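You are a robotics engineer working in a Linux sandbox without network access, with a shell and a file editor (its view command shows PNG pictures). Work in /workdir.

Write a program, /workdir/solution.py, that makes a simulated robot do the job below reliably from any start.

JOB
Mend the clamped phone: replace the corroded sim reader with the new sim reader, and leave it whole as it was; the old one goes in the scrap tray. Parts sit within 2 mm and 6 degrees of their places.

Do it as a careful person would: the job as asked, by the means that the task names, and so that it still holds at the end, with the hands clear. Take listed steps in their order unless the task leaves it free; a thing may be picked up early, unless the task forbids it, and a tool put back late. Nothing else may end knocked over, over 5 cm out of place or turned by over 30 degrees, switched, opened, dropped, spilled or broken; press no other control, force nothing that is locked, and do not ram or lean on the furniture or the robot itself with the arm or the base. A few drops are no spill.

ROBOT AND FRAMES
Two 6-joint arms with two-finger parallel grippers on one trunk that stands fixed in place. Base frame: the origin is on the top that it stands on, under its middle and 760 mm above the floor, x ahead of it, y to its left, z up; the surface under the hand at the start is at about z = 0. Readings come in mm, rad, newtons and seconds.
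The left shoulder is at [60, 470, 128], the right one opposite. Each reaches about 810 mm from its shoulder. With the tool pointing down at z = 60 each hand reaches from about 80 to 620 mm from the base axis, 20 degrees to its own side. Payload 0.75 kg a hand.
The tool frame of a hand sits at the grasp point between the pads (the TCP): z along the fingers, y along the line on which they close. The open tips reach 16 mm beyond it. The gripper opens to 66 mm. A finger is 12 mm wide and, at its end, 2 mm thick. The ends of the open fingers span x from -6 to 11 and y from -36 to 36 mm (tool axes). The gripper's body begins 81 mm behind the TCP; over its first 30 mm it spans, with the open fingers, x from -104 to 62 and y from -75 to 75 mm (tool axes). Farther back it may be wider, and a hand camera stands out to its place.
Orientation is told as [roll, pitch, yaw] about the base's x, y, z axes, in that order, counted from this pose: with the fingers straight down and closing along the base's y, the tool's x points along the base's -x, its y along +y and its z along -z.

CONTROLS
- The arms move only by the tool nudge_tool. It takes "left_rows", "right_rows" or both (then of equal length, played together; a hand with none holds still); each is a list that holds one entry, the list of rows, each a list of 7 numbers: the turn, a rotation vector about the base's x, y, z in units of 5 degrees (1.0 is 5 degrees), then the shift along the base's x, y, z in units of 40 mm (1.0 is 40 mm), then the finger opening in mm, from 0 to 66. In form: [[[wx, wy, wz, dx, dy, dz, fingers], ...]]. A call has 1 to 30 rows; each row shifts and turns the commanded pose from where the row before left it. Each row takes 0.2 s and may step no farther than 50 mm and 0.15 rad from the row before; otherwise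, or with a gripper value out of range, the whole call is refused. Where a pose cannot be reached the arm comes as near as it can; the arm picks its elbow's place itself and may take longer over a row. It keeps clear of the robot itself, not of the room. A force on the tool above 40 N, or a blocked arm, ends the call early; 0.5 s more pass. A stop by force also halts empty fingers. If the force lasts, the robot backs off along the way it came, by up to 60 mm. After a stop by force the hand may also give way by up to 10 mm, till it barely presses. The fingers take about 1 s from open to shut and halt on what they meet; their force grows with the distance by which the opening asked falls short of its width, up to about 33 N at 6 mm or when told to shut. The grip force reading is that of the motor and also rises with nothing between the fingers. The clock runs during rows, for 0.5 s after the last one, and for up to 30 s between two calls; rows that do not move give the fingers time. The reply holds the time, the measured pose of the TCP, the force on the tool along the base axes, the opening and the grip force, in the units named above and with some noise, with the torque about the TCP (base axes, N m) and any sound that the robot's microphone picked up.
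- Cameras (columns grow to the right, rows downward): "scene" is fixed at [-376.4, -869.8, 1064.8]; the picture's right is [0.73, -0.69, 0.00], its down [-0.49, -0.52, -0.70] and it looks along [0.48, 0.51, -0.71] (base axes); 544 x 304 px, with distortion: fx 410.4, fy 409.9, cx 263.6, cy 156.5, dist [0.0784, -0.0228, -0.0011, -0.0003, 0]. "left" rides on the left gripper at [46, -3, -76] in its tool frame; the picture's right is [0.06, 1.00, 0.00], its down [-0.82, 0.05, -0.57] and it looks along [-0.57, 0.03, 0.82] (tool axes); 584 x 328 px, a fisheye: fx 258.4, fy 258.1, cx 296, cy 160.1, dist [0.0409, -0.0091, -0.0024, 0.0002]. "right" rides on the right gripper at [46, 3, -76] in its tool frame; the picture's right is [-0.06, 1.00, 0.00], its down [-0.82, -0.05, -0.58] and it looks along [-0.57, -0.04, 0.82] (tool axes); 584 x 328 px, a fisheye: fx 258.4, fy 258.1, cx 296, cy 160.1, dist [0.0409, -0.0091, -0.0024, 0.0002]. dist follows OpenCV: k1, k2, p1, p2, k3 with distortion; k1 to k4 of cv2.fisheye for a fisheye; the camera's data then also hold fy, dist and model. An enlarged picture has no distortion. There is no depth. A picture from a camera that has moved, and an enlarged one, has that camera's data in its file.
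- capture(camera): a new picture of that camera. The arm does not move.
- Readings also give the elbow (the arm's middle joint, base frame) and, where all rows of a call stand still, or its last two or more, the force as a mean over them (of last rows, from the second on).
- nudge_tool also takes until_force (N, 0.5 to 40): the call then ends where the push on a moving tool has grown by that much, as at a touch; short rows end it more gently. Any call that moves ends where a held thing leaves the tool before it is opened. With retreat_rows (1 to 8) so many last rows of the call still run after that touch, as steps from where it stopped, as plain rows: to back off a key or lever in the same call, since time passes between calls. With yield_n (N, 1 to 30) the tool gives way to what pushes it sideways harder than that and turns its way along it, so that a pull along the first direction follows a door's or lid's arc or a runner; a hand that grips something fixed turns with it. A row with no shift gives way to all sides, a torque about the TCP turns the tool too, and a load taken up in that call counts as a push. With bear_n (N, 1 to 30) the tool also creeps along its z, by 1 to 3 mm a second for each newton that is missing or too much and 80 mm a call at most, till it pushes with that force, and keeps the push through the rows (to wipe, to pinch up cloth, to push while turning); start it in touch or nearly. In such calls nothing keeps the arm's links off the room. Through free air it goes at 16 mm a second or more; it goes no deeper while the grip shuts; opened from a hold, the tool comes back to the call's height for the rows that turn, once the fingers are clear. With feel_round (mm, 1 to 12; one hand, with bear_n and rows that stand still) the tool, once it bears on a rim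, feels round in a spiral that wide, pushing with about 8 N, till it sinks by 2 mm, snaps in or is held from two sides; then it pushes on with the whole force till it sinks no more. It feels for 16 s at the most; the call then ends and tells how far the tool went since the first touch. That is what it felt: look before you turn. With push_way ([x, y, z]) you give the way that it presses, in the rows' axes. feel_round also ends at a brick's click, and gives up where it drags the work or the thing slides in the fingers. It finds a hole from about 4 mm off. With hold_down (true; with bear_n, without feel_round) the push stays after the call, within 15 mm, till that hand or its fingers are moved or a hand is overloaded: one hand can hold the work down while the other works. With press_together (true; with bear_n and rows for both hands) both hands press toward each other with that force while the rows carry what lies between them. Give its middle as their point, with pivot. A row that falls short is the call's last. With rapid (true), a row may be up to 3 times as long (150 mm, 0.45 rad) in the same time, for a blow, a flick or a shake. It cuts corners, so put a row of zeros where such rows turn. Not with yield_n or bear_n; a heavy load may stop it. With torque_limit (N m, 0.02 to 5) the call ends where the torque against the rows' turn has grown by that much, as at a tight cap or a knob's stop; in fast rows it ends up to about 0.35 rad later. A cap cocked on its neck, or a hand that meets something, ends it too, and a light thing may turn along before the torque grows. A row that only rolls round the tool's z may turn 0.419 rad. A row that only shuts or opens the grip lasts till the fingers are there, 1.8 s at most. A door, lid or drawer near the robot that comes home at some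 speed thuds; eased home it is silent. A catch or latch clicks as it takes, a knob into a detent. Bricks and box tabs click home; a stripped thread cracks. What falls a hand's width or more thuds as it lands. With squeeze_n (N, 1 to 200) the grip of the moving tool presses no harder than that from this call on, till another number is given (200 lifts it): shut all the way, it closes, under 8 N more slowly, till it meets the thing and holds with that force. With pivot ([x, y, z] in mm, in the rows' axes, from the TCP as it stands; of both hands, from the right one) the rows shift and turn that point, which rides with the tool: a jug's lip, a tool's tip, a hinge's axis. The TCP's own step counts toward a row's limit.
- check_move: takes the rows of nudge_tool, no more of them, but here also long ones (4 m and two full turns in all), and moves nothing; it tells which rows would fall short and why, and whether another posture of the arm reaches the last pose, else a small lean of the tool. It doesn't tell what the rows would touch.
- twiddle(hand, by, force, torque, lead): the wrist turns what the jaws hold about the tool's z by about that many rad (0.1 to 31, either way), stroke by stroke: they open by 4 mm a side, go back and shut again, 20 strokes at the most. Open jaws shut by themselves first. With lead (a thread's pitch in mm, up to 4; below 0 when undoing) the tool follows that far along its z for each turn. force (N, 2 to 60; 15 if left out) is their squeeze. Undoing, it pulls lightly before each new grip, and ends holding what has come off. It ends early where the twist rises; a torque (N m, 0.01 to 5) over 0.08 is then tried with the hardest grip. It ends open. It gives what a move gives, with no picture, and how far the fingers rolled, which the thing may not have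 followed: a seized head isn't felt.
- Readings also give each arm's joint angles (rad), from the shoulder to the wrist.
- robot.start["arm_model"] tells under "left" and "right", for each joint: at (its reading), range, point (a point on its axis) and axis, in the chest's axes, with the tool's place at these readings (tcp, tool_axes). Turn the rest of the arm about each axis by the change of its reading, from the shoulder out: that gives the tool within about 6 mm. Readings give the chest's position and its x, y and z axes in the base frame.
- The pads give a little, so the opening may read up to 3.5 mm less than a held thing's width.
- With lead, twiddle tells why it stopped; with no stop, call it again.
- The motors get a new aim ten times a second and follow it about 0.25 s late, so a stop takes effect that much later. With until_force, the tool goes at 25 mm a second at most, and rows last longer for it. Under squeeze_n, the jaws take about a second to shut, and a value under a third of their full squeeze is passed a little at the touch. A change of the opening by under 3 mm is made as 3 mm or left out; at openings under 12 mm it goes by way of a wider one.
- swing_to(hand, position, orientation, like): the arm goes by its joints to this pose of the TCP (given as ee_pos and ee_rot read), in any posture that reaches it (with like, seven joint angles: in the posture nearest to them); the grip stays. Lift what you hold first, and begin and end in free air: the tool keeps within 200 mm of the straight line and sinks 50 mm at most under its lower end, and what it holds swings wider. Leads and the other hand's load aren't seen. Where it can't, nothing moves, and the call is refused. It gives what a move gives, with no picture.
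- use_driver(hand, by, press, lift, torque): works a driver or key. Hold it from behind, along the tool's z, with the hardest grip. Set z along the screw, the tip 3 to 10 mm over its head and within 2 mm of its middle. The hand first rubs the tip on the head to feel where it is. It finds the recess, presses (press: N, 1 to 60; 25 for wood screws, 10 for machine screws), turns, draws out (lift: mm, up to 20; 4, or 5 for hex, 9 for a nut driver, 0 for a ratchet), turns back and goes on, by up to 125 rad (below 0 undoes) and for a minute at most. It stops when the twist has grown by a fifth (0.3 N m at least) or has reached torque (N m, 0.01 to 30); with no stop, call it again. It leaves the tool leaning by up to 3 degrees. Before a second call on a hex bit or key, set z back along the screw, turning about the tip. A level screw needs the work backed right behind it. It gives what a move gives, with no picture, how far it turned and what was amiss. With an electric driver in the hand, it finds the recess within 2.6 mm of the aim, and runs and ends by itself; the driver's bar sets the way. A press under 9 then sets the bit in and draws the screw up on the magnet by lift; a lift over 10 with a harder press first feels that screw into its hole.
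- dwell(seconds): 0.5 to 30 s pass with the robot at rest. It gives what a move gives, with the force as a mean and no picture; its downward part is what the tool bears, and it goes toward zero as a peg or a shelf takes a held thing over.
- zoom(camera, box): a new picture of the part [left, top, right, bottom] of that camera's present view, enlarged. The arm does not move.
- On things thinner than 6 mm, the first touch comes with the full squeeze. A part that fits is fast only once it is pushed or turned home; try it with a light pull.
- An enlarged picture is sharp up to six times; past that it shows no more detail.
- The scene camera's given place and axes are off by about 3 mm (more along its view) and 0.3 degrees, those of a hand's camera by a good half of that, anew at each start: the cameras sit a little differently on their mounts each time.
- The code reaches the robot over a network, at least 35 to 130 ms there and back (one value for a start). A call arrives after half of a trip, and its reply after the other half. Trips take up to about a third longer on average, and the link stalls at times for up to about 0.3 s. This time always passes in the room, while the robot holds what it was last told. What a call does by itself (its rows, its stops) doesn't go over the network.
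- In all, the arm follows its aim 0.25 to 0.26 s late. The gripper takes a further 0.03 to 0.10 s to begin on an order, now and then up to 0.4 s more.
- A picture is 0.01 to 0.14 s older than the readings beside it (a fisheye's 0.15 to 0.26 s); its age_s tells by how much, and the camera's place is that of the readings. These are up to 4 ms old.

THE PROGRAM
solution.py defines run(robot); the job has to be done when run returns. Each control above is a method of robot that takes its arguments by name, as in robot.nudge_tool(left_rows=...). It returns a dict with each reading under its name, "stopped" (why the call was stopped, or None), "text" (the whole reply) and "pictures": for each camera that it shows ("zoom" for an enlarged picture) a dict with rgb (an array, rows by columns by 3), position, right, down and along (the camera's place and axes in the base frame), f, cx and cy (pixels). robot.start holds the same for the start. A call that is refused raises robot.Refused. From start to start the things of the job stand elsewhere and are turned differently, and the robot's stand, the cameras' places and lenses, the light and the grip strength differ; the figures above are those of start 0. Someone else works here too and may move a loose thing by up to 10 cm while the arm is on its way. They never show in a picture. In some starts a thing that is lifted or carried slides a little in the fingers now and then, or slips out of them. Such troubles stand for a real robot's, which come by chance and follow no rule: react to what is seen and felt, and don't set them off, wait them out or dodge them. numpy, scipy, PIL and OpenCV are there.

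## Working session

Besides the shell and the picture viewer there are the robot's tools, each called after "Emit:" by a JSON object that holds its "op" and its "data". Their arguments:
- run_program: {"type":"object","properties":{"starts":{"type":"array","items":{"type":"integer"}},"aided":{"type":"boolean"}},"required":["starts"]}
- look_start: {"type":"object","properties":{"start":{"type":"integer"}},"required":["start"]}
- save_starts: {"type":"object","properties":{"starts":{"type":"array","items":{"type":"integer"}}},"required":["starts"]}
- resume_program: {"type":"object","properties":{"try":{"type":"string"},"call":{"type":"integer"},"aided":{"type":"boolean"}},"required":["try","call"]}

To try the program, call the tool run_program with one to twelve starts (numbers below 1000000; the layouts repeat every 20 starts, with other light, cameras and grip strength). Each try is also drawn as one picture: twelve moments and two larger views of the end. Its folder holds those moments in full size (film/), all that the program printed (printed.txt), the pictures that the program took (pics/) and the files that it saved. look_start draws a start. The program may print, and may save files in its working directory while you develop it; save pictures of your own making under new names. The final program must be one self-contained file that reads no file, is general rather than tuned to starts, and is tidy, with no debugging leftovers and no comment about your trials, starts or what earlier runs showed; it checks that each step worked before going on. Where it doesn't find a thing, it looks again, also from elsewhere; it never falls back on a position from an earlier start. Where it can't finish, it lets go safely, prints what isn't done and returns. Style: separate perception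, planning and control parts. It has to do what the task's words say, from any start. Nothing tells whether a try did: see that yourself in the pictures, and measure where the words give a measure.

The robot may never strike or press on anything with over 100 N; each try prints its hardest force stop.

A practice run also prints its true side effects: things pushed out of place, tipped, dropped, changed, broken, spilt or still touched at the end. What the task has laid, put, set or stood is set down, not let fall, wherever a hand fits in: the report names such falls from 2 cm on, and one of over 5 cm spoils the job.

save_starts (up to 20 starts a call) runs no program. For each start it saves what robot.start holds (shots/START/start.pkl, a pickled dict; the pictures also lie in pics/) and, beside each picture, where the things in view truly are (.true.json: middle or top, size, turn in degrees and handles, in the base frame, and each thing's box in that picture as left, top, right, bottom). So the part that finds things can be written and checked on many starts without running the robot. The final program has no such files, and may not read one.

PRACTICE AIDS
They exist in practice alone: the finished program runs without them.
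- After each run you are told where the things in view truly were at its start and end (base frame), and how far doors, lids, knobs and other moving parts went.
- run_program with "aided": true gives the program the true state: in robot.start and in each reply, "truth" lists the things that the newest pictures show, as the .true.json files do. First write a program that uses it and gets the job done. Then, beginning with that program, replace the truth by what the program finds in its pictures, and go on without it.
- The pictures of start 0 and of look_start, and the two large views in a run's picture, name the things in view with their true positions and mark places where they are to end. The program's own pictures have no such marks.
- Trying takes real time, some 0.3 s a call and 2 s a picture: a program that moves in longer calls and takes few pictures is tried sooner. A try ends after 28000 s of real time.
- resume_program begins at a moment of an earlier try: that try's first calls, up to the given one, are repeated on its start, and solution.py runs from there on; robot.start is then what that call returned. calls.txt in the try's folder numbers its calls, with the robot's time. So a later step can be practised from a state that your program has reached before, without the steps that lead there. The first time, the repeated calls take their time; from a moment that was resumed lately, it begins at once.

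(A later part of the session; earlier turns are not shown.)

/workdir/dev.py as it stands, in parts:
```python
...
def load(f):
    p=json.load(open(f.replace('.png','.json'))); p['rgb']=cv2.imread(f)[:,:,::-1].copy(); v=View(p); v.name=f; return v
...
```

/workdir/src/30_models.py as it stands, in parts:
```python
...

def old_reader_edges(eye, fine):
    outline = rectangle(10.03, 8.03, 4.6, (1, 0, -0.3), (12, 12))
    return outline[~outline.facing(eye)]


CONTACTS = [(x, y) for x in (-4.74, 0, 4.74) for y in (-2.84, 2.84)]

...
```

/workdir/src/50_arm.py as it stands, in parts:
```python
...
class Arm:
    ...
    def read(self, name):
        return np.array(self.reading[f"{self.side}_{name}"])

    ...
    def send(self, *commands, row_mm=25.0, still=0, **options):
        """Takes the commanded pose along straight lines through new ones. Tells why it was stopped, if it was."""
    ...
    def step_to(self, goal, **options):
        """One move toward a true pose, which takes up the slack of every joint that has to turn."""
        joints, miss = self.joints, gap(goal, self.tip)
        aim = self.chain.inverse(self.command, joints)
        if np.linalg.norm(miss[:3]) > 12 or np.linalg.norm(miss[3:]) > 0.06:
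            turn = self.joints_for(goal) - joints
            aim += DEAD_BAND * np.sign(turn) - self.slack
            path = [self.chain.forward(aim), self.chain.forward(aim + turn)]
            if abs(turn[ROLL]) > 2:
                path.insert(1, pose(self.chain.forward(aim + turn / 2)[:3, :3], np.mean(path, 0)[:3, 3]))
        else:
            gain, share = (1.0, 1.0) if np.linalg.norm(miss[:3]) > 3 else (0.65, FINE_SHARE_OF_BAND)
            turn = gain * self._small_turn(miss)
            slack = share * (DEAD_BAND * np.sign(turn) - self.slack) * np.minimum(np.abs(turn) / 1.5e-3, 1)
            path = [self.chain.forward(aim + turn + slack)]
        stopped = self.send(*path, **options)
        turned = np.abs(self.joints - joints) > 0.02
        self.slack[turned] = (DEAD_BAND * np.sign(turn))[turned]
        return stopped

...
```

```bash
cd /workdir && cat src/80_job.py dbg.py exp.py build.sh
```

```text
# ======================================================================================================
# Control: the job
# ======================================================================================================

class GiveUp(Exception):
    """The job can't be finished."""


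class Repair:
    def __init__(self, robot):
        self.left, self.right = self.hands = Hand(robot, "left"), Hand(robot, "right")
        reader = dict(size=(20, 16, 4.6), seat=(BAY, 0, 25.05), grip_at=(0, 0, 2.3), lead_in=1.8, clicks=True,
                      either_way=True)
        self.old_reader = Part("old SIM reader", edges=None, **reader)
        self.new_reader = Part("new SIM reader", edges=new_reader_edges, pattern=new_reader_pattern(), **reader)
        self.battery = Part("battery", (54, 36, 5.8), battery_edges, seat=(BAY, 0, 29.9), grip_at=(0, 0, 2.2),
                            lead_in=6.0, clicks=False)
        self.cover = Part("cover", (112, 47.6, 13.9), cover_edges, seat=(0, 0, 24.1), grip_at=(6, 0, 5.0),
                          lead_in=12.0, clicks=True, colour=is_red)
        self.phone = Phone([self.old_reader, self.battery, self.cover])
        self.tray = Thing("scrap tray", (80, 60, 16), tray_edges, colour=is_yellow)
        self.pad = Thing("spare part pad", (56, 46, 5), None, colour=is_pink)
        self.sight = Sight(self.phone, self.hands)
        self.holding_down = False

    # ----- moving -----

    def move(self, hand, goal, within=3.0, height_within=None, tries=8):
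        """Goes to a pose, by way of a height that clears everything, and notices the loss of a held part."""
        arm = hand.arm
        clear = CLEAR_HEIGHT + (hand.held.grip_at[2, 3] if hand.held else 4)
        miss = gap(goal, arm.tip)
        if np.hypot(*miss[:2]) > 12 or np.linalg.norm(miss[3:]) > 0.25:
            if arm.tip[2, 3] < clear - 2:
                arm.go_to(raised(arm.tip, clear - arm.tip[2, 3]), within=4)
                self.check_grip(hand)
            if goal[2, 3] < clear:
                arm.go_to(raised(goal, clear - goal[2, 3]), within=6)
                self.check_grip(hand)
        there = arm.go_to(goal, within, height_within, tries)
        self.check_grip(hand)
        return there

    def check_grip(self, hand):
        part = hand.held
        if part:
            part.pose = hand.arm.tip @ hand.hold
            if hand.arm.width < part.size[1] - 4:
                hand.held = None
                hand.arm.set_fingers(OPEN)
                raise Setback(f"the {part.name} slipped out")

    def rest(self, hand):
        self.move(hand, resting_pose(hand, self.phone), within=20)

    def make_way_for(self, hand):
        other = self.left if hand is self.right else self.right
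        if not (other is self.left and self.holding_down):
            self.rest(other)

    # ----- looking -----

    def find(self, hand, thing, around, spread=ROUGH):
        """Seeks a thing from one viewpoint after another."""
        for x, y, swing in ((0, 0, 0), (0, 0, 0.8), (-80, 0, 0.4), (0, 90, 0.4), (0, -90, 0.4), (80, 0, 0.4),
                            (-80, 90, 0.4), (-80, -90, 0.4), (70, 90, 0.4), (70, -90, 0.4)):
            place = shift(x, y) @ around
            self.move(hand, viewpoint(hand, (*place[:2, 3], 20), 210, swing), within=15)
            if self.sight.spot(hand, thing, place, spread):
                return
        raise GiveUp(f"the {thing.name} was not found")

    def survey_bench(self):
        """Finds the phone and calibrates both arms and their cameras by it."""
        self.phone.pose = flat_pose(320, -20, 0, -np.pi / 2)
        for hand in self.hands:
            hand.arm.go_to(raised(resting_pose(hand, self.phone), 40), within=20)
        for hand in (self.right, self.left):
            self.make_way_for(hand)
            self.find(hand, self.phone, self.phone.pose, UNCALIBRATED)
            hand.eye.find_fingers()
            for distance, swing in ((180, 0.9), (190, -0.4), (150, 0.2)):
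                self.move(hand, viewpoint(hand, self.phone.pose[:3, 3] + 25 * UP, distance, swing), within=10)
                if not (self.sight.check(hand, self.phone, UNCALIBRATED)
                        or self.sight.spot(hand, self.phone, self.phone.pose, UNCALIBRATED)):
                    self.find(hand, self.phone, self.phone.pose, UNCALIBRATED)
        self.sight.survey.expect_jolts()

    def see_phone(self, hand):
        view = self.sight.check(hand, self.phone) or self.sight.check(hand, self.phone, ROUGH)
        if not view:
            raise Setback("the phone is not where it was")
        return view

    # ----- holding the clamp down -----

    def hold_down(self):
        arm = self.left.arm
        arm.set_fingers(HOLDER_OPENING)
        self.move(self.left, holder_pose(self.phone, 32), within=3)
        self.see_phone(self.left)
        arm.go_to(holder_pose(self.phone, 14), within=1.5)
        arm.go_to(holder_pose(self.phone, 3), within=1.2, height_within=2)
        arm.send(still=10, bear_n=18, push_way=[0, 0, -1], hold_down=True)
        self.holding_down = True

    def let_go_of_clamp(self):
        arm = self.left.arm
        self.holding_down = False
        arm.command = arm.read_tip
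        arm.go_to(holder_pose(self.phone, 40), within=6)

    # ----- taking and setting down -----

    def grip(self, hand, part, goal):
        arm = hand.arm
        arm.go_to(raised(goal, part.size[2] - part.grip_at[2, 3] + 3), within=1.2, height_within=2)
        arm.go_to(goal, within=1.0, height_within=0.55, tries=14)
        arm.set_fingers(0)
        if abs(arm.width - part.size[1] + 1.1) > 1.6:
            arm.set_fingers(part.size[1] + 10)
            arm.go_to(raised(goal, 22))
            raise Setback(f"the fingers missed the {part.name}")
        hand.held, hand.hold = part, inv(goal) @ part.pose
        hand.hold[2, 3] -= goal[2, 3] - arm.tip[2, 3]

    def take_out(self, part):
        hand, arm = self.right, self.right.arm
        arm.set_fingers(part.size[1] + 12)
        self.move(hand, raised(hand_pose(self.phone.pose @ part.seat @ part.grip_at), 28))
        view = self.see_phone(hand)
        part.pose = self.phone.pose @ part.seat
        if not part.colour:
            part.learn_looks(view, inv(hand.eye.camera_of(view)) @ part.pose)
        self.grip(hand, part, hand_pose(part.pose @ part.grip_at))
        start = arm.tip
        arm.step_to(raised(start, 3.5))
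        for _ in range(14):
            if arm.tip[2, 3] > start[2, 3] + part.lead_in + 3 or arm.send(raised(arm.command, 3), still=1):
                break
        self.phone.stack.remove(part)
        self.lift(hand)

    def lift(self, hand):
        part, arm = hand.held, hand.arm
        self.move(hand, raised(arm.tip, CLEAR_HEIGHT + part.grip_at[2, 3] - arm.tip[2, 3]), within=4)
        self.sight.picture(hand, np.zeros((0, 3)))

    def choose_grip(self, part, hands, destination=None):
        for hand in hands:
            turns = (home_turn(hand), home_turn(hand) + np.pi)
            if abs(wrapped(yaw_of(part.pose) - yaw_of(self.phone.pose))) > np.pi / 2 and part.either_way:
                part.pose = part.pose @ flat_pose(0, 0, 0, np.pi)
            for turn in turns:
                if all(hand.arm.reaches(raised(hand_pose(at @ part.grip_at, turn), 25))
                       for at in (part.pose, part.pose if destination is None else destination)):
                    return hand, turn
        return None, None

    def pick_up(self, hand, part, turn):
        hand.arm.set_fingers(part.size[1] + 14)
        self.move(hand, raised(hand_pose(upright(part.pose) @ part.grip_at, turn), 28))
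        if not self.sight.check(hand, part, ROUGH):
            raise Setback(f"the {part.name} is not where it was")
        self.grip(hand, part, hand_pose(upright(part.pose) @ part.grip_at, turn))
        self.lift(hand)

    def release(self, hand):
        part, arm = hand.held, hand.arm
        part.pose = arm.tip @ hand.hold
        hand.held = None
        arm.set_fingers(part.size[1] + 9)
        arm.go_to(raised(arm.tip, 26), within=4)

    def set_down(self, hand, place):
        part = hand.held
        self.move(hand, raised(place @ inv(hand.hold), 8), within=3)
        self.move(hand, raised(place @ inv(hand.hold), -0.5), within=3, height_within=1, tries=3)
        self.release(hand)
        part.pose = place
        self.sight.check(hand, part, ROUGH)

    def free_spot(self, part, hands):
        others = [thing for thing in (self.cover, self.battery, self.new_reader, self.tray)
                  if thing is not part and thing.pose is not None and thing not in self.phone.stack]
        for place in spots_aside(self.phone, part):
            if (all(clearance(part, place, other) > 30 for other in others)
                    and all(hand.arm.reaches(raised(hand_pose(place, home_turn(hand)), 45)) for hand in hands)):
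                return place
        raise GiveUp(f"there is no room to lay the {part.name} aside")

    # ----- fitting -----

    def lower_into_seat(self, hand):
        part, arm = hand.held, hand.arm

        def goal(height):
            return raised(self.phone.pose @ part.seat @ inv(hand.hold), height)

        self.move(hand, goal(max(part.lead_in + 12, 24)))
        self.see_phone(hand)
        self.move(hand, goal(part.lead_in + 4), within=1.5)
        self.see_phone(hand)
        self.move(hand, goal(part.lead_in + 1.5), within=0.45, height_within=1.0, tries=16)
        for _ in range(4 + int(part.lead_in / 2)):
            height = arm.tip[2, 3] - goal(0)[2, 3]
            if height < 0.6:
                break
            arm.step_to(goal(max(height - 2.8, -1)))
        return height

    def press(self, hand, force):
        arm = hand.arm
        arm.sounds = ""
        arm.send(still=10, bear_n=force, push_way=[0, 0, -1])
        return arm.sounds

    def seat_error(self, hand, part):
        self.phone.on_trial = part
        view = self.see_phone(hand)
        self.phone.on_trial = None
        seat = self.phone.pose @ part.seat
        if self.sight.measure(hand, view, part, [seat], ASKEW):
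            return to_step(inv(seat) @ part.pose)

    def install(self, part):
        seat = self.phone.pose @ part.seat
        hand, turn = self.choose_grip(part, (self.right, self.left), seat)
        if hand is None:
            hand, turn = self.choose_grip(part, (self.right, self.left))
            self.make_way_for(hand)
            self.pick_up(hand, part, turn)
            self.set_down(hand, self.free_spot(part, self.hands))
            hand, turn = self.choose_grip(part, (self.right, self.left), seat)
        self.make_way_for(hand)
        self.pick_up(hand, part, turn)
        self.lower_into_seat(hand)
        self.press(hand, 20)
        self.release(hand)
        self.seat_error(hand, part)
        self.phone.stack.append(part)

    def run(self):
        self.survey_bench()
        self.hold_down()
        for part in (self.cover, self.battery):
            self.take_out(part)
            self.set_down(self.right, self.free_spot(part, [self.right]))
        self.take_out(self.old_reader)
        self.let_go_of_clamp()
        self.rest(self.left)
        self.find(self.right, self.tray, self.phone.pose @ shift(150, 0, 10))
        self.set_down(self.right, upright(self.tray.pose) @ flat_pose(0, 0, 4, wrapped(yaw_of(self.phone.pose) - yaw_of(self.tray.pose))))
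        self.rest(self.right)
        self.find(self.left, self.new_reader, self.phone.pose @ shift(-150, 0, 10))
        for part in (self.new_reader, self.battery, self.cover):
            self.install(part)
        for hand in self.hands:
            self.rest(hand)


np.set_printoptions(precision=2, suppress=True, linewidth=200)
import pickle as _pk, traceback as _tb
_D = dict(depth=0, spy=None, k=0)
def trace(*a):
    print('  ' * _D['depth'] + ' '.join(str(round(float(v), 2)) if isinstance(v, (float, np.floating)) else str(v) for v in a), flush=True)
class Spy:
    def __init__(s, robot): s.r = robot; s.start = robot.start; s.Refused = robot.Refused; s.n = 0; s.log = []; _D['spy'] = s
    def __getattr__(s, name):
        def f(**k):
            r = getattr(s.r, name)(**k); s.n += 1
            s.log.append((name, k, {a: b for a, b in r.items() if a != 'pictures'}))
            extra = [l for l in r['text'].split('\n') if not l.startswith(('left_', 'right_', 'chest', 'clock', 'left joints', 'right joints'))]
            if name not in ('zoom', 'capture', 'dwell') and (extra or r['stopped']): trace('!! [%d t=%.0f]' % (s.n, r.get('clock', 0)), r['stopped'], extra)
            return r
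        return f
    def save(s): _pk.dump(s.log, open('log.pkl', 'wb'))
def _fmt(v):
    if isinstance(v, Hand): return v.arm.side
    if isinstance(v, Thing): return v.name
    if isinstance(v, np.ndarray) and v.shape == (4, 4): return '<%.1f %.1f %.1f yaw %.1f tilt %.1f>' % (*v[:3, 3], np.degrees(yaw_of(v)), np.degrees(min(tilt_of(v), np.pi - tilt_of(v))))
    if isinstance(v, View): return 'view'
    if isinstance(v, (tuple, list)): return '(' + ','.join(_fmt(a) for a in v) + ')'
    if isinstance(v, (float, np.floating)): return '%.2f' % v
    if isinstance(v, np.ndarray) and v.shape == (6,): return _st(v)
    return str(v)
def _st(s): return '[%.2f %.2f %.2f | %.1f %.1f %.1f]' % (*s[:3], *np.degrees(s[3:]))
def _wrap(cls, name):
    f = getattr(cls, name)
    def g(self, *a, **k):
        trace('#%d' % _D['spy'].n, name, *map(_fmt, a)); _D['depth'] += 1
        try:
            r = f(self, *a, **k)
            if r is not None: trace('->', _fmt(r))
            return r
        except (Setback, GiveUp) as e: trace('** raised', repr(e)); raise
        finally: _D['depth'] -= 1
    setattr(cls, name, g)
for _n, _f in list(vars(Repair).items()):
    if callable(_f) and not _n.startswith('__') and _n not in ('move', 'check_grip', 'make_way_for', 'see_phone'): _wrap(Repair, _n)
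def _patch(cls, name):
    def deco(g):
        f = getattr(cls, name); setattr(cls, name, lambda self, *a, **k: g(f, self, *a, **k))
    return deco
@_patch(Thing, 'match')
def _(f, self, view, guess, spread):
    m = f(self, view, guess, spread); _D['k'] += 1; T = m.pose if m else guess
    im = view.rgb[:, :, ::-1].astype(np.uint8).copy(); cv2.drawContours(im, cv2.findContours(view.blind, cv2.RETR_LIST, cv2.CHAIN_APPROX_SIMPLE)[0], -1, (255, 255, 0), 1)
    e = self.edges(inv(T)[:3, 3], True); fo, n, ok, iv = find_edges(view, T, e, 3); u = view.project(apply(T, e.points)); g = ok & (np.abs(((fo - u) * n).sum(1)) < 1.5)
    for p, a, b, c in zip(u, g, ok, iv):
        if c: cv2.circle(im, tuple(int(k * 16) for k in p), 20, (0, 255, 0) if a else (0, 255, 255) if b else (255, 0, 255), -1, cv2.LINE_AA, 4)
    cv2.imwrite('m%03d.jpg' % _D['k'], im, [1, 88])
    if not m or m.share < .8: _pk.dump((view.rgb.astype(np.uint8), {a: b for a, b in vars(view).items() if a != 'rgb'}, guess, spread, self.name), open('m%03d.pkl' % _D['k'], 'wb'))
    trace('m%03d' % _D['k'], self.name, *((m.agreeing, m.share, _st(to_step(inv(guess) @ m.pose))) if m else ('NO MATCH',)))
    return m
@_patch(Survey, 'add')
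def _(f, self, eye, view, match):
    f(self, eye, view, match)
    trace('     survey', self.state[:2], np.degrees(self.state[2]), np.degrees(eye.arm.offsets), _fmt(eye.camera_of(view) @ match.pose))
@_patch(Eye, 'find_fingers')
def _(f, self):
    r = f(self); trace('fingers', self.arm.side, r, to_step(inv(self.read_mount) @ self.mount)[:3]); return r
@_patch(Sight, 'picture')
def _(f, self, hand, points):
    v = f(self, hand, points)
    if hand.held: h = inv(hand.hold); trace('     tip in part', h[:3, 3], np.degrees(rotvec(h[:3, :3] @ POINTING_DOWN.T @ (np.eye(3) if h[0, 0] < 0 else np.diag([-1, -1, 1.])))))
    return v
@_patch(Arm, 'go_to')
def _(f, self, goal, within=3.0, height_within=None, tries=8):
    n = _D['spy'].n; _D['quiet'] = True
    try: r = f(self, goal, within, height_within, tries)
    finally: _D['quiet'] = False
    if not r or within < 1.1: trace('go', self.side, 'ok' if r else 'FAILED', _D['spy'].n - n, 'steps', _fmt(goal), _st(gap(self.tip, goal)), self.read('contact_force'))
    return r
@_patch(Arm, 'step_to')
def _(f, self, goal, **k):
    q = _D.get('quiet'); _D['quiet'] = True
    try: r = f(self, goal, **k)
    finally: _D['quiet'] = q
    if not q: trace('step', self.tip[:3, 3], _st(gap(self.tip, goal)), self.read('contact_force'))
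    return r
@_patch(Arm, 'send')
def _(f, self, *a, **k):
    r = f(self, *a, **k)
    if not _D.get('quiet'): trace('send', self.side, self.tip[:3, 3], 'F', self.read('contact_force'), 'w', self.width, 'cmd-read', (self.command - self.read_tip)[:3, 3], 'L', self.reading['left_contact_force'][2], self.reading.get('left_still pressing with', ''), k.get('bear_n', ''))
    return r
def run(robot):
    import io,contextlib
    robot=Spy(robot); out=io.StringIO()
    with contextlib.redirect_stdout(out):
        try: Repair(robot).run(); print('FINISHED')
        except Exception: _tb.print_exc(file=out)
    robot.save(); open('trace.txt','w').write(out.getvalue())
    print('\n'.join(l.strip()[:170] for l in out.getvalue().split('\n') if any(k in l for k in ('!!','**','FINISHED','Error','FAILED')))[-900:])
#!/bin/bash
# build.sh [main.py]: debug build
cd /workdir; cat src/[0-9]*.py dbg.py "$@" > solution.py
```

```bash
cd /workdir && ls runs/021_start0 | head -100 | tr '\n' ' '; echo; wc runs/021_start0/trace.txt; cut -c1-220 runs/021_start0/trace.txt | tail -90
```

```text
calls.txt film film.png log.pkl m001.jpg m002.jpg m003.jpg m004.jpg m005.jpg m006.jpg m007.jpg m008.jpg m009.jpg m010.jpg m011.jpg m012.jpg m013.jpg m014.jpg m015.jpg m016.jpg m017.jpg m018.jpg pics printed.txt solution.py trace.txt 
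 112 1297 7761 runs/021_start0/trace.txt
    m009 phone 298 1.0 [0.53 0.86 0.13 | 0.3 0.1 0.0]
         survey [288.1   16.93] -88.02 [-0.41 -0.92  1.13 -0.66  2.21  0.93] <288.4 16.7 -0.3 yaw -88.0 tilt 0.1>
    m010 phone 259 0.96 [-0.79 -0.60 0.46 | -0.2 0.0 0.1]
         survey [288.92  16.74] -88.12 [-0.47 -0.76  0.88 -0.67  2.29  0.74] <288.8 17.0 0.2 yaw -88.1 tilt 0.1>
  #32 hold_down
    send left [291.34  28.88  74.49] F [-0.9  3.8  0.7] w 59.0 cmd-read [-0.89 -3.22 -0.92] L 0.7  
    m011 phone 221 0.86 [-0.09 1.96 -1.38 | -0.3 0.3 0.3]
         survey [293.59  14.71] -88.12 [-0.68 -0.36  0.18 -0.64  2.58  0.22] <293.6 14.7 -0.1 yaw -88.1 tilt 0.1>
    send left [297.25  44.23  19.44] F [-3.1  4.7 17.7] w 59.0 cmd-read [-3.49  4.74 -2.93] L 17.7 18 18
  #45 take_out cover
    send right [ 298.75 -198.64  159.03] F [ 0.2 -0.3 -2.8] w 60.1 cmd-read [-0.68  3.01  0.11] L 20.6 18 
    m012 phone 217 0.96 [-0.93 0.91 0.26 | -0.1 0.3 -0.3]
         survey [294.34  15.47] -88.42 [-1.28  0.31 -0.9   3.69  0.66  1.41] <294.3 15.5 0.1 yaw -88.4 tilt 0.3>
    #50 grip right cover <294.6 9.4 29.1 yaw 91.6 tilt 0.3>
      go right ok 1 steps <294.6 9.4 29.1 yaw 91.6 tilt 0.3> [-0.56 0.09 -0.12 | 0.0 0.0 0.0] [0.3 2.4 2.9]
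      send right [293.97   9.25  27.36] F [-0.7  0.   4. ] w 46.8 cmd-read [ 1.45  1.72 -3.58] L 21.4 18 
    step [294.04   9.23  27.45] [0.07 -0.02 -3.41 | -0.1 0.1 0.0] [ -6.  -10.1  -3.7]
    !! [55 t=70] None ['heard: pop']
    send right [293.75   8.8   29.19] F [-2.3 -8.3 -1.6] w 46.8 cmd-read [2.19 3.23 2.21] L 22.3 18 
    send right [293.48   8.71  30.31] F [-2.7 -5.1 -3.7] w 46.8 cmd-read [2.42 3.34 4.11] L 21.4 18 
    send right [293.41   8.66  33.01] F [-1.8 -6.9 -4.3] w 46.8 cmd-read [2.45 3.39 4.42] L 20.7 18 
    send right [293.4    8.52  35.81] F [-3.3 -7.9 -3.9] w 46.8 cmd-read [2.39 3.53 4.63] L 21.1 18 
    send right [293.47   8.27  37.12] F [ 0.3 -1.6 -2. ] w 46.8 cmd-read [2.31 3.79 6.34] L 22.4 18 
    send right [293.38   6.7   37.6 ] F [-2.3 -5.6 -3.7] w 46.8 cmd-read [2.33 5.38 8.86] L 21.1 18 
    send right [293.2    5.96  39.28] F [-2.1 -4.2 -4.9] w 46.8 cmd-read [ 2.46  6.13 10.17] L 21.1 18 
    send right [292.96   5.88  40.07] F [-1.7 -2.6 -4.3] w 46.8 cmd-read [ 2.68  6.19 12.39] L 22.3 18 
    send right [292.96   6.26  42.68] F [-0.2 -0.7 -5.7] w 46.8 cmd-read [ 2.68  5.79 12.79] L 21.1 18 
    #63 lift right
      m013 cover 122 1.0 [0.29 -0.07 -0.68 | 0.1 -0.3 -0.0]
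           tip in part [5.73 0.07 3.86] [-0.05  0.35  0.04]
  #66 free_spot cover (right)
    -> <197.1 -87.2 0.0 yaw -88.4 tilt 0.0>
  #66 set_down right <197.1 -87.2 0.0 yaw -88.4 tilt 0.0>
    #74 release right
      send right [196.66 -93.73   2.07] F [0.5 0.3 4.1] w 56.9 cmd-read [-1.68  0.77 -5.23] L 23.0 18 
    m014 cover 129 1.0 [0.16 0.06 -0.62 | -0.1 0.5 0.1]
  #78 take_out battery
    send right [194.57 -95.96  29.9 ] F [ 1.   3.4 -4.3] w 47.9 cmd-read [0.57 6.65 4.81] L 22.9 18 
    m015 phone 188 0.95 [0.07 -0.08 0.05 | 0.0 0.1 0.1]
         survey [294.02  15.16] -88.42 [-1.23  0.3  -0.88  3.64  0.71  1.5 ] <294.0 15.2 0.1 yaw -88.4 tilt 0.3>
    #84 grip right battery <294.2 8.0 32.1 yaw 91.6 tilt 0.3>
      go right FAILED 14 steps <294.2 8.0 32.1 yaw 91.6 tilt 0.3> [0.27 -0.86 -0.96 | 0.4 0.1 -0.1] [1.7 5.7 3.5]
      send right [294.24   6.62  30.46] F [1.8 4.6 6.1] w 34.9 cmd-read [1.45 1.8  0.19] L 22.0 18 
    step [294.24   6.62  30.46] [0.00 0.00 -3.50 | 0.0 0.0 0.0] [3.4 6.  0.2]
    send right [294.21   6.19  30.55] F [ 0.8  2.1 -5.1] w 34.9 cmd-read [1.68 2.51 6.84] L 22.0 18 
    send right [293.41   6.24  32.44] F [-2.1 -2.9 -9.4] w 34.9 cmd-read [2.4  2.46 7.96] L 22.4 18 
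    send right [292.33   4.38  35.19] F [-2.3 -4.9 -3. ] w 34.9 cmd-read [3.36 4.34 8.2 ] L 22.0 18 
    send right [292.3    3.7   36.06] F [-1.7 -4.1 -3.3] w 34.9 cmd-read [ 3.37  5.02 10.32] L 21.9 18 
    send right [291.5    2.54  36.15] F [-1.  -1.4 -4.6] w 34.9 cmd-read [ 4.12  6.21 13.23] L 21.3 18 
    send right [291.68   2.6   38.25] F [ 0.1 -0.6 -4.4] w 34.9 cmd-read [ 3.91  6.14 14.14] L 20.5 18 
    send right [292.03   3.18  41.86] F [-0.8 -1.9 -4.4] w 34.9 cmd-read [ 3.51  5.54 13.54] L 21.2 18 
    #110 lift right
      m016 battery 73 0.99 [-1.18 -0.03 -0.39 | 0.1 -0.5 0.3]
           tip in part [1.19 0.03 0.9 ] [-0.14  0.46 -0.34]
  #113 free_spot battery (right)
    -> <193.5 32.5 0.0 yaw -88.4 tilt 0.0>
  #113 set_down right <193.5 32.5 0.0 yaw -88.4 tilt 0.0>
    #117 release right
      send right [194.02  31.67   0.71] F [-1.4 -4.6  0.8] w 44.6 cmd-read [-0.38  5.94 -2.42] L 21.9 18 
    m017 battery 86 1.0 [-0.70 1.52 -0.51 | -0.0 0.3 -0.2]
  #121 take_out old SIM reader
    send right [195.35  32.15  28.66] F [-1.2 -1.5 -5.3] w 27.7 cmd-read [ 2.52  7.45 12.43] L 21.9 18 
    m018 phone 121 0.92 [-0.09 0.47 0.18 | 0.0 -0.1 0.0]
         survey [294.39  15.18] -88.41 [-1.22  0.31 -0.88  3.62  0.73  1.52] <294.4 15.2 0.1 yaw -88.4 tilt 0.2>
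    #126 grip right old SIM reader <294.6 8.1 27.5 yaw 91.6 tilt 0.2>
      go right ok 2 steps <294.6 8.1 27.5 yaw 91.6 tilt 0.2> [-0.44 -0.42 -0.11 | -0.2 0.2 -0.2] [0.8 4.  3.9]
      send right [293.77   7.84  25.72] F [2.2 4.2 3.4] w 18.7 cmd-read [ 2.13  1.42 -0.43] L 21.2 18 
      send right [293.71   7.36  25.55] F [-1.6 -2.8  0.5] w 25.9 cmd-read [ 2.17  1.92 -0.23] L 21.8 18 
      ** raised Setback('the fingers missed the old SIM reader')
    ** raised Setback('the fingers missed the old SIM reader')
  ** raised Setback('the fingers missed the old SIM reader')
Traceback (most recent call last):
  File "solution.py", line 1305, in run
    try: Repair(robot).run(); print('FINISHED')
         ~~~~~~~~~~~~~~~~~^^
  File "solution.py", line 1247, in g
    r = f(self, *a, **k)
  File "solution.py", line 1203, in run
    self.take_out(self.old_reader)
    ~~~~~~~~~~~~~^^^^^^^^^^^^^^^^^
  File "solution.py", line 1247, in g
    r = f(self, *a, **k)
  File "solution.py", line 1089, in take_out
    self.grip(hand, part, hand_pose(part.pose @ part.grip_at))
    ~~~~~~~~~^^^^^^^^^^^^^^^^^^^^^^^^^^^^^^^^^^^^^^^^^^^^^^^^^
  File "solution.py", line 1247, in g
    r = f(self, *a, **k)
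  File "solution.py", line 1077, in grip
    raise Setback(f"the fingers missed the {part.name}")
<run_path>.Setback: the fingers missed the old SIM reader
```

```bash
cd /workdir && head -24 runs/021_start0/trace.txt | cut -c1-200; cat > lg.py <<'E'
import pickle,sys,numpy as np
np.set_printoptions(precision=3,suppress=True,linewidth=220)
L=pickle.load(open(sys.argv[1]+'/log.pkl','rb')); side=sys.argv[2]; a,b=int(sys.argv[3]),int(sys.argv[4])
for i,(n,k,r) in enumerate(L,1):
    if a<=i<=b and side+'_ee_pos' in r:
        rows=k.get(side+'_rows',[[]])[0]
        s=np.sum(rows,0)[:6]*[5,5,5,40,40,40] if rows else ''
        print(i,n[:5],'t%.1f'%r['clock'],len(rows),np.round(s,1) if rows else '',np.array(r[side+'_ee_pos']),np.array(r[side+'_joint angles'])[[0,1,3,4,5,6]],np.array(r[side+'_contact_force']),r[side+'_gripper_width'],r.get('heard',''))
E
python3 lg.py runs/021_start0 right 46 66;echo; python3 lg.py runs/021_start0 right 80 135
```

```text
#0 run
  #0 survey_bench
    #2 rest left
    #3 find right phone <320.0 -20.0 0.0 yaw -90.0 tilt 0.0> (8,8,12,0.06,0.06,0.10)
      m001 phone 245 0.86 [7.10 -1.10 -8.05 | -3.2 2.1 0.3]
      m002 phone 281 1.0 [-7.02 1.13 -7.91 | 3.2 -2.2 0.3]
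           survey [277.81  19.94] -85.83 [-0.   -0.26 -0.13  3.88  0.62  0.29] <277.8 19.9 -0.0 yaw -85.8 tilt 0.0>
    fingers right 0.96 [-3.36 -0.47  2.29]
    m003 phone 261 0.96 [2.53 2.10 0.72 | -0.3 -0.2 -0.2]
         survey [283.41  22.91] -86.36 [-0.07  0.59 -1.43  3.71  0.72  0.66] <283.7 22.0 0.2 yaw -86.5 tilt 0.0>
    m004 phone 284 0.98 [1.72 0.35 0.26 | 0.4 0.2 0.2]
         survey [284.05  19.63] -86.49 [-0.13  0.67 -1.52  3.75  0.91  0.82] <284.1 19.6 0.2 yaw -86.5 tilt 0.3>
    m005 phone 267 0.96 [-0.75 0.01 -0.36 | -0.2 -0.3 -0.3]
         survey [283.5   18.99] -86.91 [-0.15  0.32 -0.92  3.79  0.62  1.06] <283.5 19.2 -0.1 yaw -87.0 tilt 0.2>
    #17 rest right
    #18 find left phone <283.5 19.2 -0.1 yaw -87.0 tilt 0.2> (8,8,12,0.06,0.06,0.10)
      m006 phone 234 0.82 [0.08 -0.44 3.06 | -0.7 2.3 0.1]
      m007 phone 288 1.0 [-0.08 0.43 3.06 | 0.7 -2.3 0.1]
           survey [293.62  13.99] -88.26 [-0.74 -0.38  0.59 -0.54  2.13  0.25] <293.6 14.0 0.0 yaw -88.3 tilt 0.0>
    fingers left 0.96 [-1.94  1.7  -1.75]
    m008 phone 250 0.95 [-1.84 -2.83 -2.16 | -0.2 -0.1 -0.1]
         survey [287.44  17.04] -87.92 [-0.33 -0.96  1.24 -0.74  2.08  1.12] <287.4 17.0 -0.7 yaw -87.9 tilt 0.1>
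    m009 phone 298 1.0 [0.53 0.86 0.13 | 0.3 0.1 0.0]
         survey [288.1   16.93] -88.02 [-0.41 -0.92  1.13 -0.66  2.21  0.93] <288.4 16.7 -0.3 yaw -88.0 tilt 0.1>
46 nudge t56.1 4 [0. 0. 0. 0. 0. 0.] [ 300.9 -199.1  172.8] [ 0.878  0.014  1.742 -0.065  1.368 -0.714] [ 0.2 -0.3 -2.8] 60.1 
47 nudge t61.8 25 [   9.    -4.8 -176.2  -12.6  203.2 -112.8] [288.3   0.9  59.5] [ 1.145  0.686  1.1   -0.066  1.386  2.632] [ -5.1 -13.   -0.8] 60.1 
48 nudge t62.8 2 [ 3.3 -1.4 -0.3  9.7  2.  29.3] [294.9   3.9  73.1] [ 1.136  0.672  1.079 -0.068  1.391  2.635] [ 0.6  0.6 -5.4] 60.1 
49 dwell t64.0 0  [295.2   4.3  73.8] [ 1.136  0.67   1.077 -0.068  1.391  2.635] [ 0.8  0.7 -5.7] 60.1 
51 nudge t65.1 2 [ -1.8   1.4   0.4  -1.9  -3.7 -37.6] [294.4   3.8  57.4] [ 1.136  0.679  1.117 -0.065  1.339  2.628] [0.3 2.4 4.6] 60.1 
52 nudge t66.1 2 [  0.1   0.3  -0.1   0.2  -0.  -13.6] [294.1   3.9  43.6] [ 1.134  0.693  1.14  -0.059  1.302  2.628] [0.3 2.4 2.9] 60.1 
53 nudge t67.7 4 [0. 0. 0. 0. 0. 0.] [294.1   3.6  41.9] [ 1.133  0.693  1.145 -0.056  1.299  2.625] [-0.7  0.   4. ] 46.8 
54 nudge t68.5 1 [-0.   0.  -0.1  0.5  1.   4.6] [294.2   3.6  42. ] [ 1.133  0.695  1.141 -0.056  1.302  2.625] [ -6.  -10.1  -3.7] 46.8 
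55 nudge t69.5 2 [0. 0. 0. 0. 0. 3.] [294.    3.2  43.7] [ 1.131  0.696  1.134 -0.052  1.312  2.623] [-2.3 -8.3 -1.6] 46.8 pop
56 nudge t70.5 2 [0. 0. 0. 0. 0. 3.] [293.8   3.1  44.8] [ 1.131  0.696  1.131 -0.052  1.318  2.623] [-2.7 -5.1 -3.7] 46.8 
57 nudge t71.4 2 [0. 0. 0. 0. 0. 3.] [293.8   3.1  47.5] [ 1.131  0.696  1.122 -0.051  1.33   2.621] [-1.8 -6.9 -4.3] 46.8 
58 nudge t72.4 2 [0. 0. 0. 0. 0. 3.] [293.9   3.   50.3] [ 1.131  0.696  1.112 -0.051  1.344  2.621] [-3.3 -7.9 -3.9] 46.8 
59 nudge t73.4 2 [0. 0. 0. 0. 0. 3.] [294.    2.8  51.6] [ 1.129  0.696  1.107 -0.051  1.353  2.621] [ 0.3 -1.6 -2. ] 46.8 
60 nudge t74.4 2 [0. 0. 0. 0. 0. 3.] [294.    1.3  52.1] [ 1.129  0.696  1.105 -0.051  1.36   2.621] [-2.3 -5.6 -3.7] 46.8 
61 nudge t75.4 2 [0. 0. 0. 0. 0. 3.] [293.9   0.6  53.8] [ 1.129  0.696  1.1   -0.051  1.37   2.621] [-2.1 -4.2 -4.9] 46.8 
62 nudge t76.4 2 [0. 0. 0. 0. 0. 3.] [293.7   0.6  54.6] [ 1.129  0.696  1.096 -0.051  1.375  2.621] [-1.7 -2.6 -4.3] 46.8 
63 nudge t77.3 2 [0. 0. 0. 0. 0. 3.] [293.7   1.   57.2] [ 1.129  0.695  1.091 -0.051  1.382  2.621] [-0.2 -0.7 -5.7] 46.8 
64 nudge t78.2 1 [-0.4  0.2 -0.2  0.2  0.  10.6] [294.1   0.6  66.4] [ 1.129  0.695  1.059 -0.051  1.424  2.621] [-0.4 -2.2 -3.9] 46.8 
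65 dwell t79.3 0  [294.2   0.9  68.3] [ 1.129  0.695  1.052 -0.051  1.431  2.621] [-0.9 -2.1 -3.3] 46.8 

80 nudge t94.0 2 [ 0.2 -0.2 -0.1 -0.1  0.3 23.7] [ 196.2 -102.4   65. ] [ 1.243  0.225  1.841 -0.061  1.061  2.73 ] [ 0.3 -0.1 -5.9] 47.9 
81 nudge t96.0 7 [ -2.6   0.6  -1.8 100.8 102.5  -4.7] [294.    2.4  65.4] [ 1.134  0.679  1.089 -0.061  1.382  2.628] [ -6.1 -11.9  -1.2] 47.9 
82 nudge t96.8 1 [-0.2  0.1 -0.3  1.2  0.5  9.3] [294.7   2.8  72. ] [ 1.134  0.682  1.061 -0.065  1.414  2.632] [ -5.7 -10.4  -1.8] 47.9 
83 dwell t97.9 0  [294.8   2.9  72.3] [ 1.134  0.682  1.061 -0.065  1.414  2.632] [-5.4 -9.7 -1.9] 47.9 
85 nudge t99.1 2 [ 2.5 -0.8  0.6  0.   0.2 -6. ] [294.5   3.3  59. ] [ 1.133  0.674  1.122 -0.059  1.337  2.627] [ 7.5 16.8 -1.3] 47.9 
86 nudge t99.9 1 [ 0.2 -0.   0.   0.2 -0.9 -5.7] [295.8   2.3  55.9] [ 1.129  0.672  1.136 -0.059  1.319  2.623] [ 6.8 14.8  0.7] 47.9 
87 nudge t100.7 1 [ 0.   0.   0.2 -1.7  0.5 -1.7] [295.7   2.1  54. ] [ 1.129  0.672  1.143 -0.058  1.312  2.623] [ 5.5 14.4 -0.9] 47.9 
88 nudge t101.5 1 [ 0.3 -0.3  0.2 -1.5  0.2 -7.4] [294.4   1.6  45.1] [ 1.129  0.672  1.175 -0.054  1.274  2.618] [ 7.  14.9 -0.9] 47.9 
89 nudge t102.2 1 [ 0.2 -0.2 -0.1  0.5  1.5  2.4] [294.5   1.3  45.7] [ 1.131  0.67   1.175 -0.059  1.274  2.621] [ 3.8  6.7 -3.3] 47.9 
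90 nudge t103.0 1 [ 0.1 -0.  -0.1 -0.1  0.6  0.7] [293.8   1.4  46.2] [ 1.133  0.67   1.175 -0.059  1.276  2.623] [ 0.4  1.5 -4.5] 47.9 
91 nudge t103.9 1 [ 0.1 -0.1 -0.1  0.5  0.5  0.4] [293.8   1.5  46.5] [ 1.133  0.668  1.175 -0.059  1.276  2.628] [-0.6  0.2 -3.6] 47.9 
92 nudge t104.7 1 [ -1.4   0.6   0.1   0.1  -1.  -11. ] [294.    2.4  47.4] [ 1.133  0.668  1.171 -0.058  1.278  2.628] [ -5.5 -11.5  -0.7] 47.9 
93 nudge t105.5 1 [-0.2  0.1  0.1 -0.  -1.4 -1.8] [294.3   1.5  47. ] [ 1.133  0.67   1.169 -0.063  1.279  2.628] [ -5.7 -11.6  -0.8] 47.9 
94 nudge t106.3 1 [ 0.1  0.   0.   0.3  0.3 -0.2] [294.5   2.1  45.7] [ 1.133  0.674  1.166 -0.063  1.279  2.628] [ -5.8 -12.1   0. ] 47.9 
95 nudge t107.1 1 [ 0.2 -0.   0.1  0.7  1.1  2. ] [295.6   4.1  47.8] [ 1.133  0.679  1.152 -0.061  1.288  2.628] [ -5.6 -12.9  -1.2] 47.9 
96 nudge t107.9 1 [-0.3  0.2  0.1 -0.6 -1.1 -0.7] [295.4   4.2  47.8] [ 1.133  0.679  1.152 -0.061  1.288  2.621] [ 0.5 -0.3  0.6] 47.9 
97 nudge t108.7 1 [-0.3  0.2 -0.2 -0.4 -1.3 -0.7] [294.4   3.9  47.7] [ 1.133  0.679  1.152 -0.058  1.292  2.621] [-3.8 -8.1  0.6] 47.9 
98 nudge t109.5 1 [-0.2  0.  -0.2  0.1 -1.  -0.6] [294.3   3.8  47.6] [ 1.133  0.679  1.152 -0.058  1.292  2.62 ] [1.2 3.2 2. ] 47.9 
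99 nudge t110.2 1 [-0.2  0.  -0.2  0.2 -0.9 -0.6] [294.7   3.1  47.5] [ 1.133  0.679  1.152 -0.059  1.295  2.623] [1.7 0.9 1. ] 47.9 
100 nudge t111.0 1 [-0.1  0.1 -0.1 -0.1 -0.5 -0.5] [294.8   2.9  47.4] [ 1.131  0.679  1.152 -0.059  1.295  2.623] [-0.4  0.4  2.1] 47.9 
101 nudge t111.8 1 [-0.1  0.1 -0.1 -0.2 -0.4 -0.5] [294.9   1.5  45.7] [ 1.129  0.679  1.157 -0.056  1.293  2.623] [1.7 5.7 3.5] 47.9 
102 nudge t113.4 4 [0. 0. 0. 0. 0. 0.] [294.6   1.   45. ] [ 1.129  0.679  1.161 -0.056  1.293  2.628] [1.8 4.6 6.1] 34.9 
103 nudge t114.2 1 [-0.2  0.1 -0.1  0.2  0.3  3.8] [294.6   1.   45. ] [ 1.129  0.679  1.161 -0.056  1.293  2.628] [3.4 6.  0.2] 34.9 
104 nudge t115.2 2 [0. 0. 0. 0. 0. 3.] [294.6   0.6  45.1] [ 1.129  0.679  1.161 -0.056  1.295  2.628] [ 0.8  2.1 -5.1] 34.9 
105 nudge t116.1 2 [0. 0. 0. 0. 0. 3.] [293.9   0.7  47. ] [ 1.131  0.679  1.152 -0.056  1.306  2.628] [-2.1 -2.9 -9.4] 34.9 
106 nudge t117.1 2 [0. 0. 0. 0. 0. 3.] [293.   -1.   49.8] [ 1.131  0.679  1.143 -0.058  1.326  2.628] [-2.3 -4.9 -3. ] 34.9 
107 nudge t118.1 2 [0. 0. 0. 0. 0. 3.] [293.   -1.6  50.7] [ 1.131  0.679  1.141 -0.059  1.333  2.627] [-1.7 -4.1 -3.3] 34.9 
108 nudge t119.1 2 [0. 0. 0. 0. 0. 3.] [292.3  -2.7  50.8] [ 1.131  0.679  1.141 -0.059  1.34   2.627] [-1.  -1.4 -4.6] 34.9 
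109 nudge t120.2 2 [0. 0. 0. 0. 0. 3.] [292.5  -2.6  52.9] [ 1.131  0.679  1.134 -0.059  1.349  2.627] [ 0.1 -0.6 -4.4] 34.9 
110 nudge t121.2 2 [0. 0. 0. 0. 0. 3.] [292.9  -2.   56.5] [ 1.131  0.677  1.122 -0.059  1.361  2.627] [-0.8 -1.9 -4.4] 34.9 
111 nudge t121.9 1 [-0.2  0.1 -0.1  0.6  1.  10.5] [294.1  -1.3  66.7] [ 1.127  0.677  1.089 -0.054  1.4    2.621] [-1.7 -1.6 -5.2] 34.9 
112 dwell t123.1 0  [294.4  -1.1  67.3] [ 1.127  0.677  1.087 -0.054  1.401  2.621] [-0.7 -1.6 -4.4] 34.9 
114 nudge t125.1 6 [   2.5   -0.5    0.1 -103.1   26.5   -3.1] [190.7  27.4  67. ] [ 1.337  0.614  1.199 -0.061  1.319  2.827] [ 2.7 16.  -0.8] 34.9 
115 nudge t126.3 3 [ -1.6   0.7  -0.3   6.   -5.5 -59.7] [198.   23.1  22.9] [ 1.319  0.653  1.286 -0.061  1.19   2.829] [0.7 2.5 3.4] 34.9 
116 nudge t127.1 1 [ 0.7 -0.   0.5 -3.5  4.7  2.9] [196.1  23.3  21.8] [ 1.319  0.654  1.286 -0.051  1.19   2.826] [-1.5 -9.6  0.7] 34.9 
117 nudge t128.0 1 [-0.3 -0.2  0.6 -2.3  2.  -7.6] [194.3  24.7  15.4] [ 1.325  0.667  1.286 -0.052  1.178  2.824] [-0.4 -4.4  1.2] 34.9 
118 nudge t129.7 4 [0. 0. 0. 0. 0. 0.] [194.4  25.8  15.3] [ 1.326  0.668  1.286 -0.054  1.173  2.822] [-1.4 -4.6  0.8] 44.6 
119 nudge t130.9 3 [ 1.7 -0.6 -0.6  4.4  1.6 42.6] [196.1  26.5  40.9] [ 1.325  0.637  1.25  -0.059  1.239  2.822] [ 0.3  0.7 -5.7] 44.6 
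120 dwell t132.1 0  [196.   26.5  41.4] [ 1.325  0.637  1.25  -0.058  1.239  2.822] [-1.2  1.2 -4.5] 44.6 
122 nudge t133.8 4 [0. 0. 0. 0. 0. 0.] [196.   26.4  43.2] [ 1.325  0.635  1.246 -0.059  1.246  2.822] [-1.2 -1.5 -5.3] 27.7 
123 nudge t134.8 2 [ 0.1 -0.3  0.1 -2.5  0.8 25.3] [195.5  28.7  66.9] [ 1.33   0.618  1.196 -0.063  1.314  2.824] [ 1.3  0.2 -5.2] 27.7 
124 nudge t136.7 6 [ -3.    0.6  -0.2 101.2 -28.5 -13.7] [296.6   0.5  67.7] [ 1.126  0.663  1.112 -0.058  1.363  2.623] [ -7.2 -12.2  -1.8] 27.7 
125 dwell t137.8 0  [296.5   0.7  67.8] [ 1.126  0.663  1.11  -0.058  1.363  2.623] [ -6.2 -12.5  -0.9] 27.7 
127 nudge t139.0 2 [ -0.3  -0.1   0.6  -5.2   2.2 -22.6] [291.5   4.3  49.3] [ 1.14   0.682  1.14  -0.063  1.311  2.63 ] [0.6 2.  3.9] 27.7 
128 nudge t139.8 1 [ 0.2  0.  -0.1  3.4 -1.7 -1.8] [291.8   4.3  45.9] [ 1.14   0.689  1.14  -0.063  1.309  2.628] [-2.6 -3.3  1.2] 27.7 
129 nudge t140.6 1 [ 0.2 -0.  -0.3  4.1 -0.1  4. ] [296.3   1.8  45.9] [ 1.129  0.689  1.138 -0.063  1.311  2.625] [ -5.1 -11.9  -0.8] 27.7 
130 nudge t141.3 1 [ 0.   0.1  0.2 -1.7  1.1  1. ] [297.    3.3  47.1] [ 1.129  0.693  1.127 -0.063  1.316  2.625] [ -6.1 -12.2  -1.1] 27.7 
131 nudge t142.1 1 [-0.1  0.1  0.1 -1.1  0.5  1. ] [296.9   3.5  47.2] [ 1.129  0.693  1.127 -0.061  1.316  2.621] [-2.5 -6.3 -0.6] 27.7 
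132 nudge t142.9 1 [-0.2  0.1 -0.1 -1.  -0.2  0.5] [295.9   3.9  47. ] [ 1.131  0.693  1.127 -0.061  1.318  2.621] [-0.2 -1.3  0.6] 27.7 
133 nudge t143.7 1 [-0.2  0.1 -0.2 -0.2 -0.5  0.6] [294.5   2.2  47.6] [ 1.131  0.693  1.124 -0.058  1.33   2.621] [ -6.4 -11.6  -1.8] 27.7 
134 nudge t144.5 1 [ 0.2 -0.2 -0.1  0.7 -1.3 -6.9] [295.2   4.2  45. ] [ 1.131  0.693  1.134 -0.058  1.307  2.621] [1.5 2.6 2.7] 27.7 
135 nudge t145.3 1 [-0.2 -0.  -0.2  0.2 -1.7 -2.8] [294.7   2.3  42.1] [ 1.131  0.693  1.143 -0.059  1.302  2.628] [0.8 4.  3.9] 27.7 
```

```bash
cd /workdir && python3 - <<'E'
import re
p='src/50_arm.py'; s=open(p).read()
s=s.replace("        stopped = self.send(*path, **options)\n","        stopped = self.send(*path, still=4, **options)\n")
open(p,'w').write(s)
p='src/30_models.py'; s=open(p).read()
i=s.index('def old_reader_edges'); j=s.index('CONTACTS =')
s=s[:i]+s[j:]
open(p,'w').write(s)
E
./build.sh exp.py
```

```text
(no output)
```

Emit:
{"op": "run_program", "data": {"starts": [0]}}

```text
start 0: the program ran to its end; ended at 228 s after 149 calls; force stops 0; side effects: kp phone is still touched; picture: runs/022_start0/film.png
truly, at the start (base frame, mm): clamped keypad phone middle [293.0, 10.0, 19.0], turned -90.0 degrees; new sim reader middle [295.0, 170.0, 18.0], turned -90.0 degrees; battery cover middle [293.0, 10.0, 32.0], turned -90.0 degrees; scrap tray top [278.0, -187.0, 17.0], turned -97.0 degrees; scrap tray middle [278.0, -187.0, 21.0], turned -97.0 degrees; opening card middle [380.0, -34.0, 4.0], turned -20.0 degrees; glue remover middle [454.0, -174.0, 28.0], turned 9.0 degrees; toothbrush middle [446.0, -91.0, 12.0], turned -4.0 degrees; precision screwdriver middle [440.0, -108.0, 12.0], turned -3.0 degrees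; right mouse button middle [380.0, -263.0, 37.0], slid to -0.0 (shut 0.0, open 1.0); scroll wheel middle [379.0, -276.0, 41.0], turned to 0.0 degrees (shut 0.0, open 360.0); computer mouse middle [355.0, -277.0, 32.0], turned 4.0 degrees; left mouse button middle [382.0, -289.0, 37.0], slid to -0.0 (shut 0.0, open 1.0); slim screwdriver middle [486.0, -129.0, 4.0], turned 0.0 degrees; spare part pad middle [295.0, 170.0, 10.0], turned -90.0 degrees; tweezer leg middle [413.0, 24.0, 7.0], turned to -0.0 degrees (shut 0.0, open 5.0)
truly, at the end (base frame, mm): clamped keypad phone middle [293.0, 10.0, 19.0], turned -90.0 degrees; keypad phone battery middle [193.0, 25.0, 3.0], turned -90.0 degrees; new sim reader middle [295.0, 170.0, 18.0], turned -90.0 degrees; battery cover middle [197.0, -95.0, 7.0], turned -90.0 degrees; corroded sim reader middle [293.0, 3.0, 27.0], turned -90.0 degrees; scrap tray top [278.0, -187.0, 17.0], turned -97.0 degrees; opening card middle [380.0, -34.0, 4.0], turned -20.0 degrees; tweezer leg middle [413.0, 24.0, 7.0], turned to -0.0 degrees (shut 0.0, open 5.0); silicone work mat middle [400.0, 100.0, 4.0], turned -90.0 degrees; tweezers middle [409.0, 17.0, 7.0], turned -159.0 degrees; spare part pad middle [295.0, 170.0, 9.0], turned -90.0 degrees; magnet pin middle [422.0, 97.0, 16.0], turned -85.0 degrees; magnet pin middle [459.0, 71.0, 16.0], turned -85.0 degrees; phone mainboard middle [461.0, 98.0, 16.0], turned -85.0 degrees; toothbrush middle [446.0, -92.0, 12.0], turned -4.0 degrees; magnet pin middle [461.0, 125.0, 16.0], turned -85.0 degrees
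truly, parts that move: right mouse button slides from 0 (shut) to 1 (open) mm: -0 at the start, -0 to -0 on the way, -0 at the end; scroll wheel turns from 0 (shut) to 360 (open) degrees: 0 at the start, 0 to 0 on the way, 0 at the end; left mouse button slides from 0 (shut) to 1 (open) mm: -0 at the start, -0 to -0 on the way, -0 at the end; tweezer leg turns from 0 (shut) to 5 (open) degrees: -0 at the start, -0 to -0 on the way, -0 at the end; remover speed button slides from 0 (shut) to 1 (open) mm: -0 at the start, -0 to -0 on the way, -0 at the end
!! [60 t=97] None ['heard: pop']
go right FAILED 14 steps <294.1 8.0 27.4 yaw 91.6 tilt 0.2> [-0.08 -0.09 -1.73 | 0.4 -0.3 0.0] [0.  1.5 0.4]
** raised Setback('the fingers missed the old SIM reader')
** raised Setback('the fingers missed the old SIM reader')
** raised Setback('the fingers missed the old SIM reader')
try: Repair(robot).run(); print('FINISHED')
r = f(self, *a, **k)
r = f(self, *a, **k)
r = f(self, *a, **k)
```

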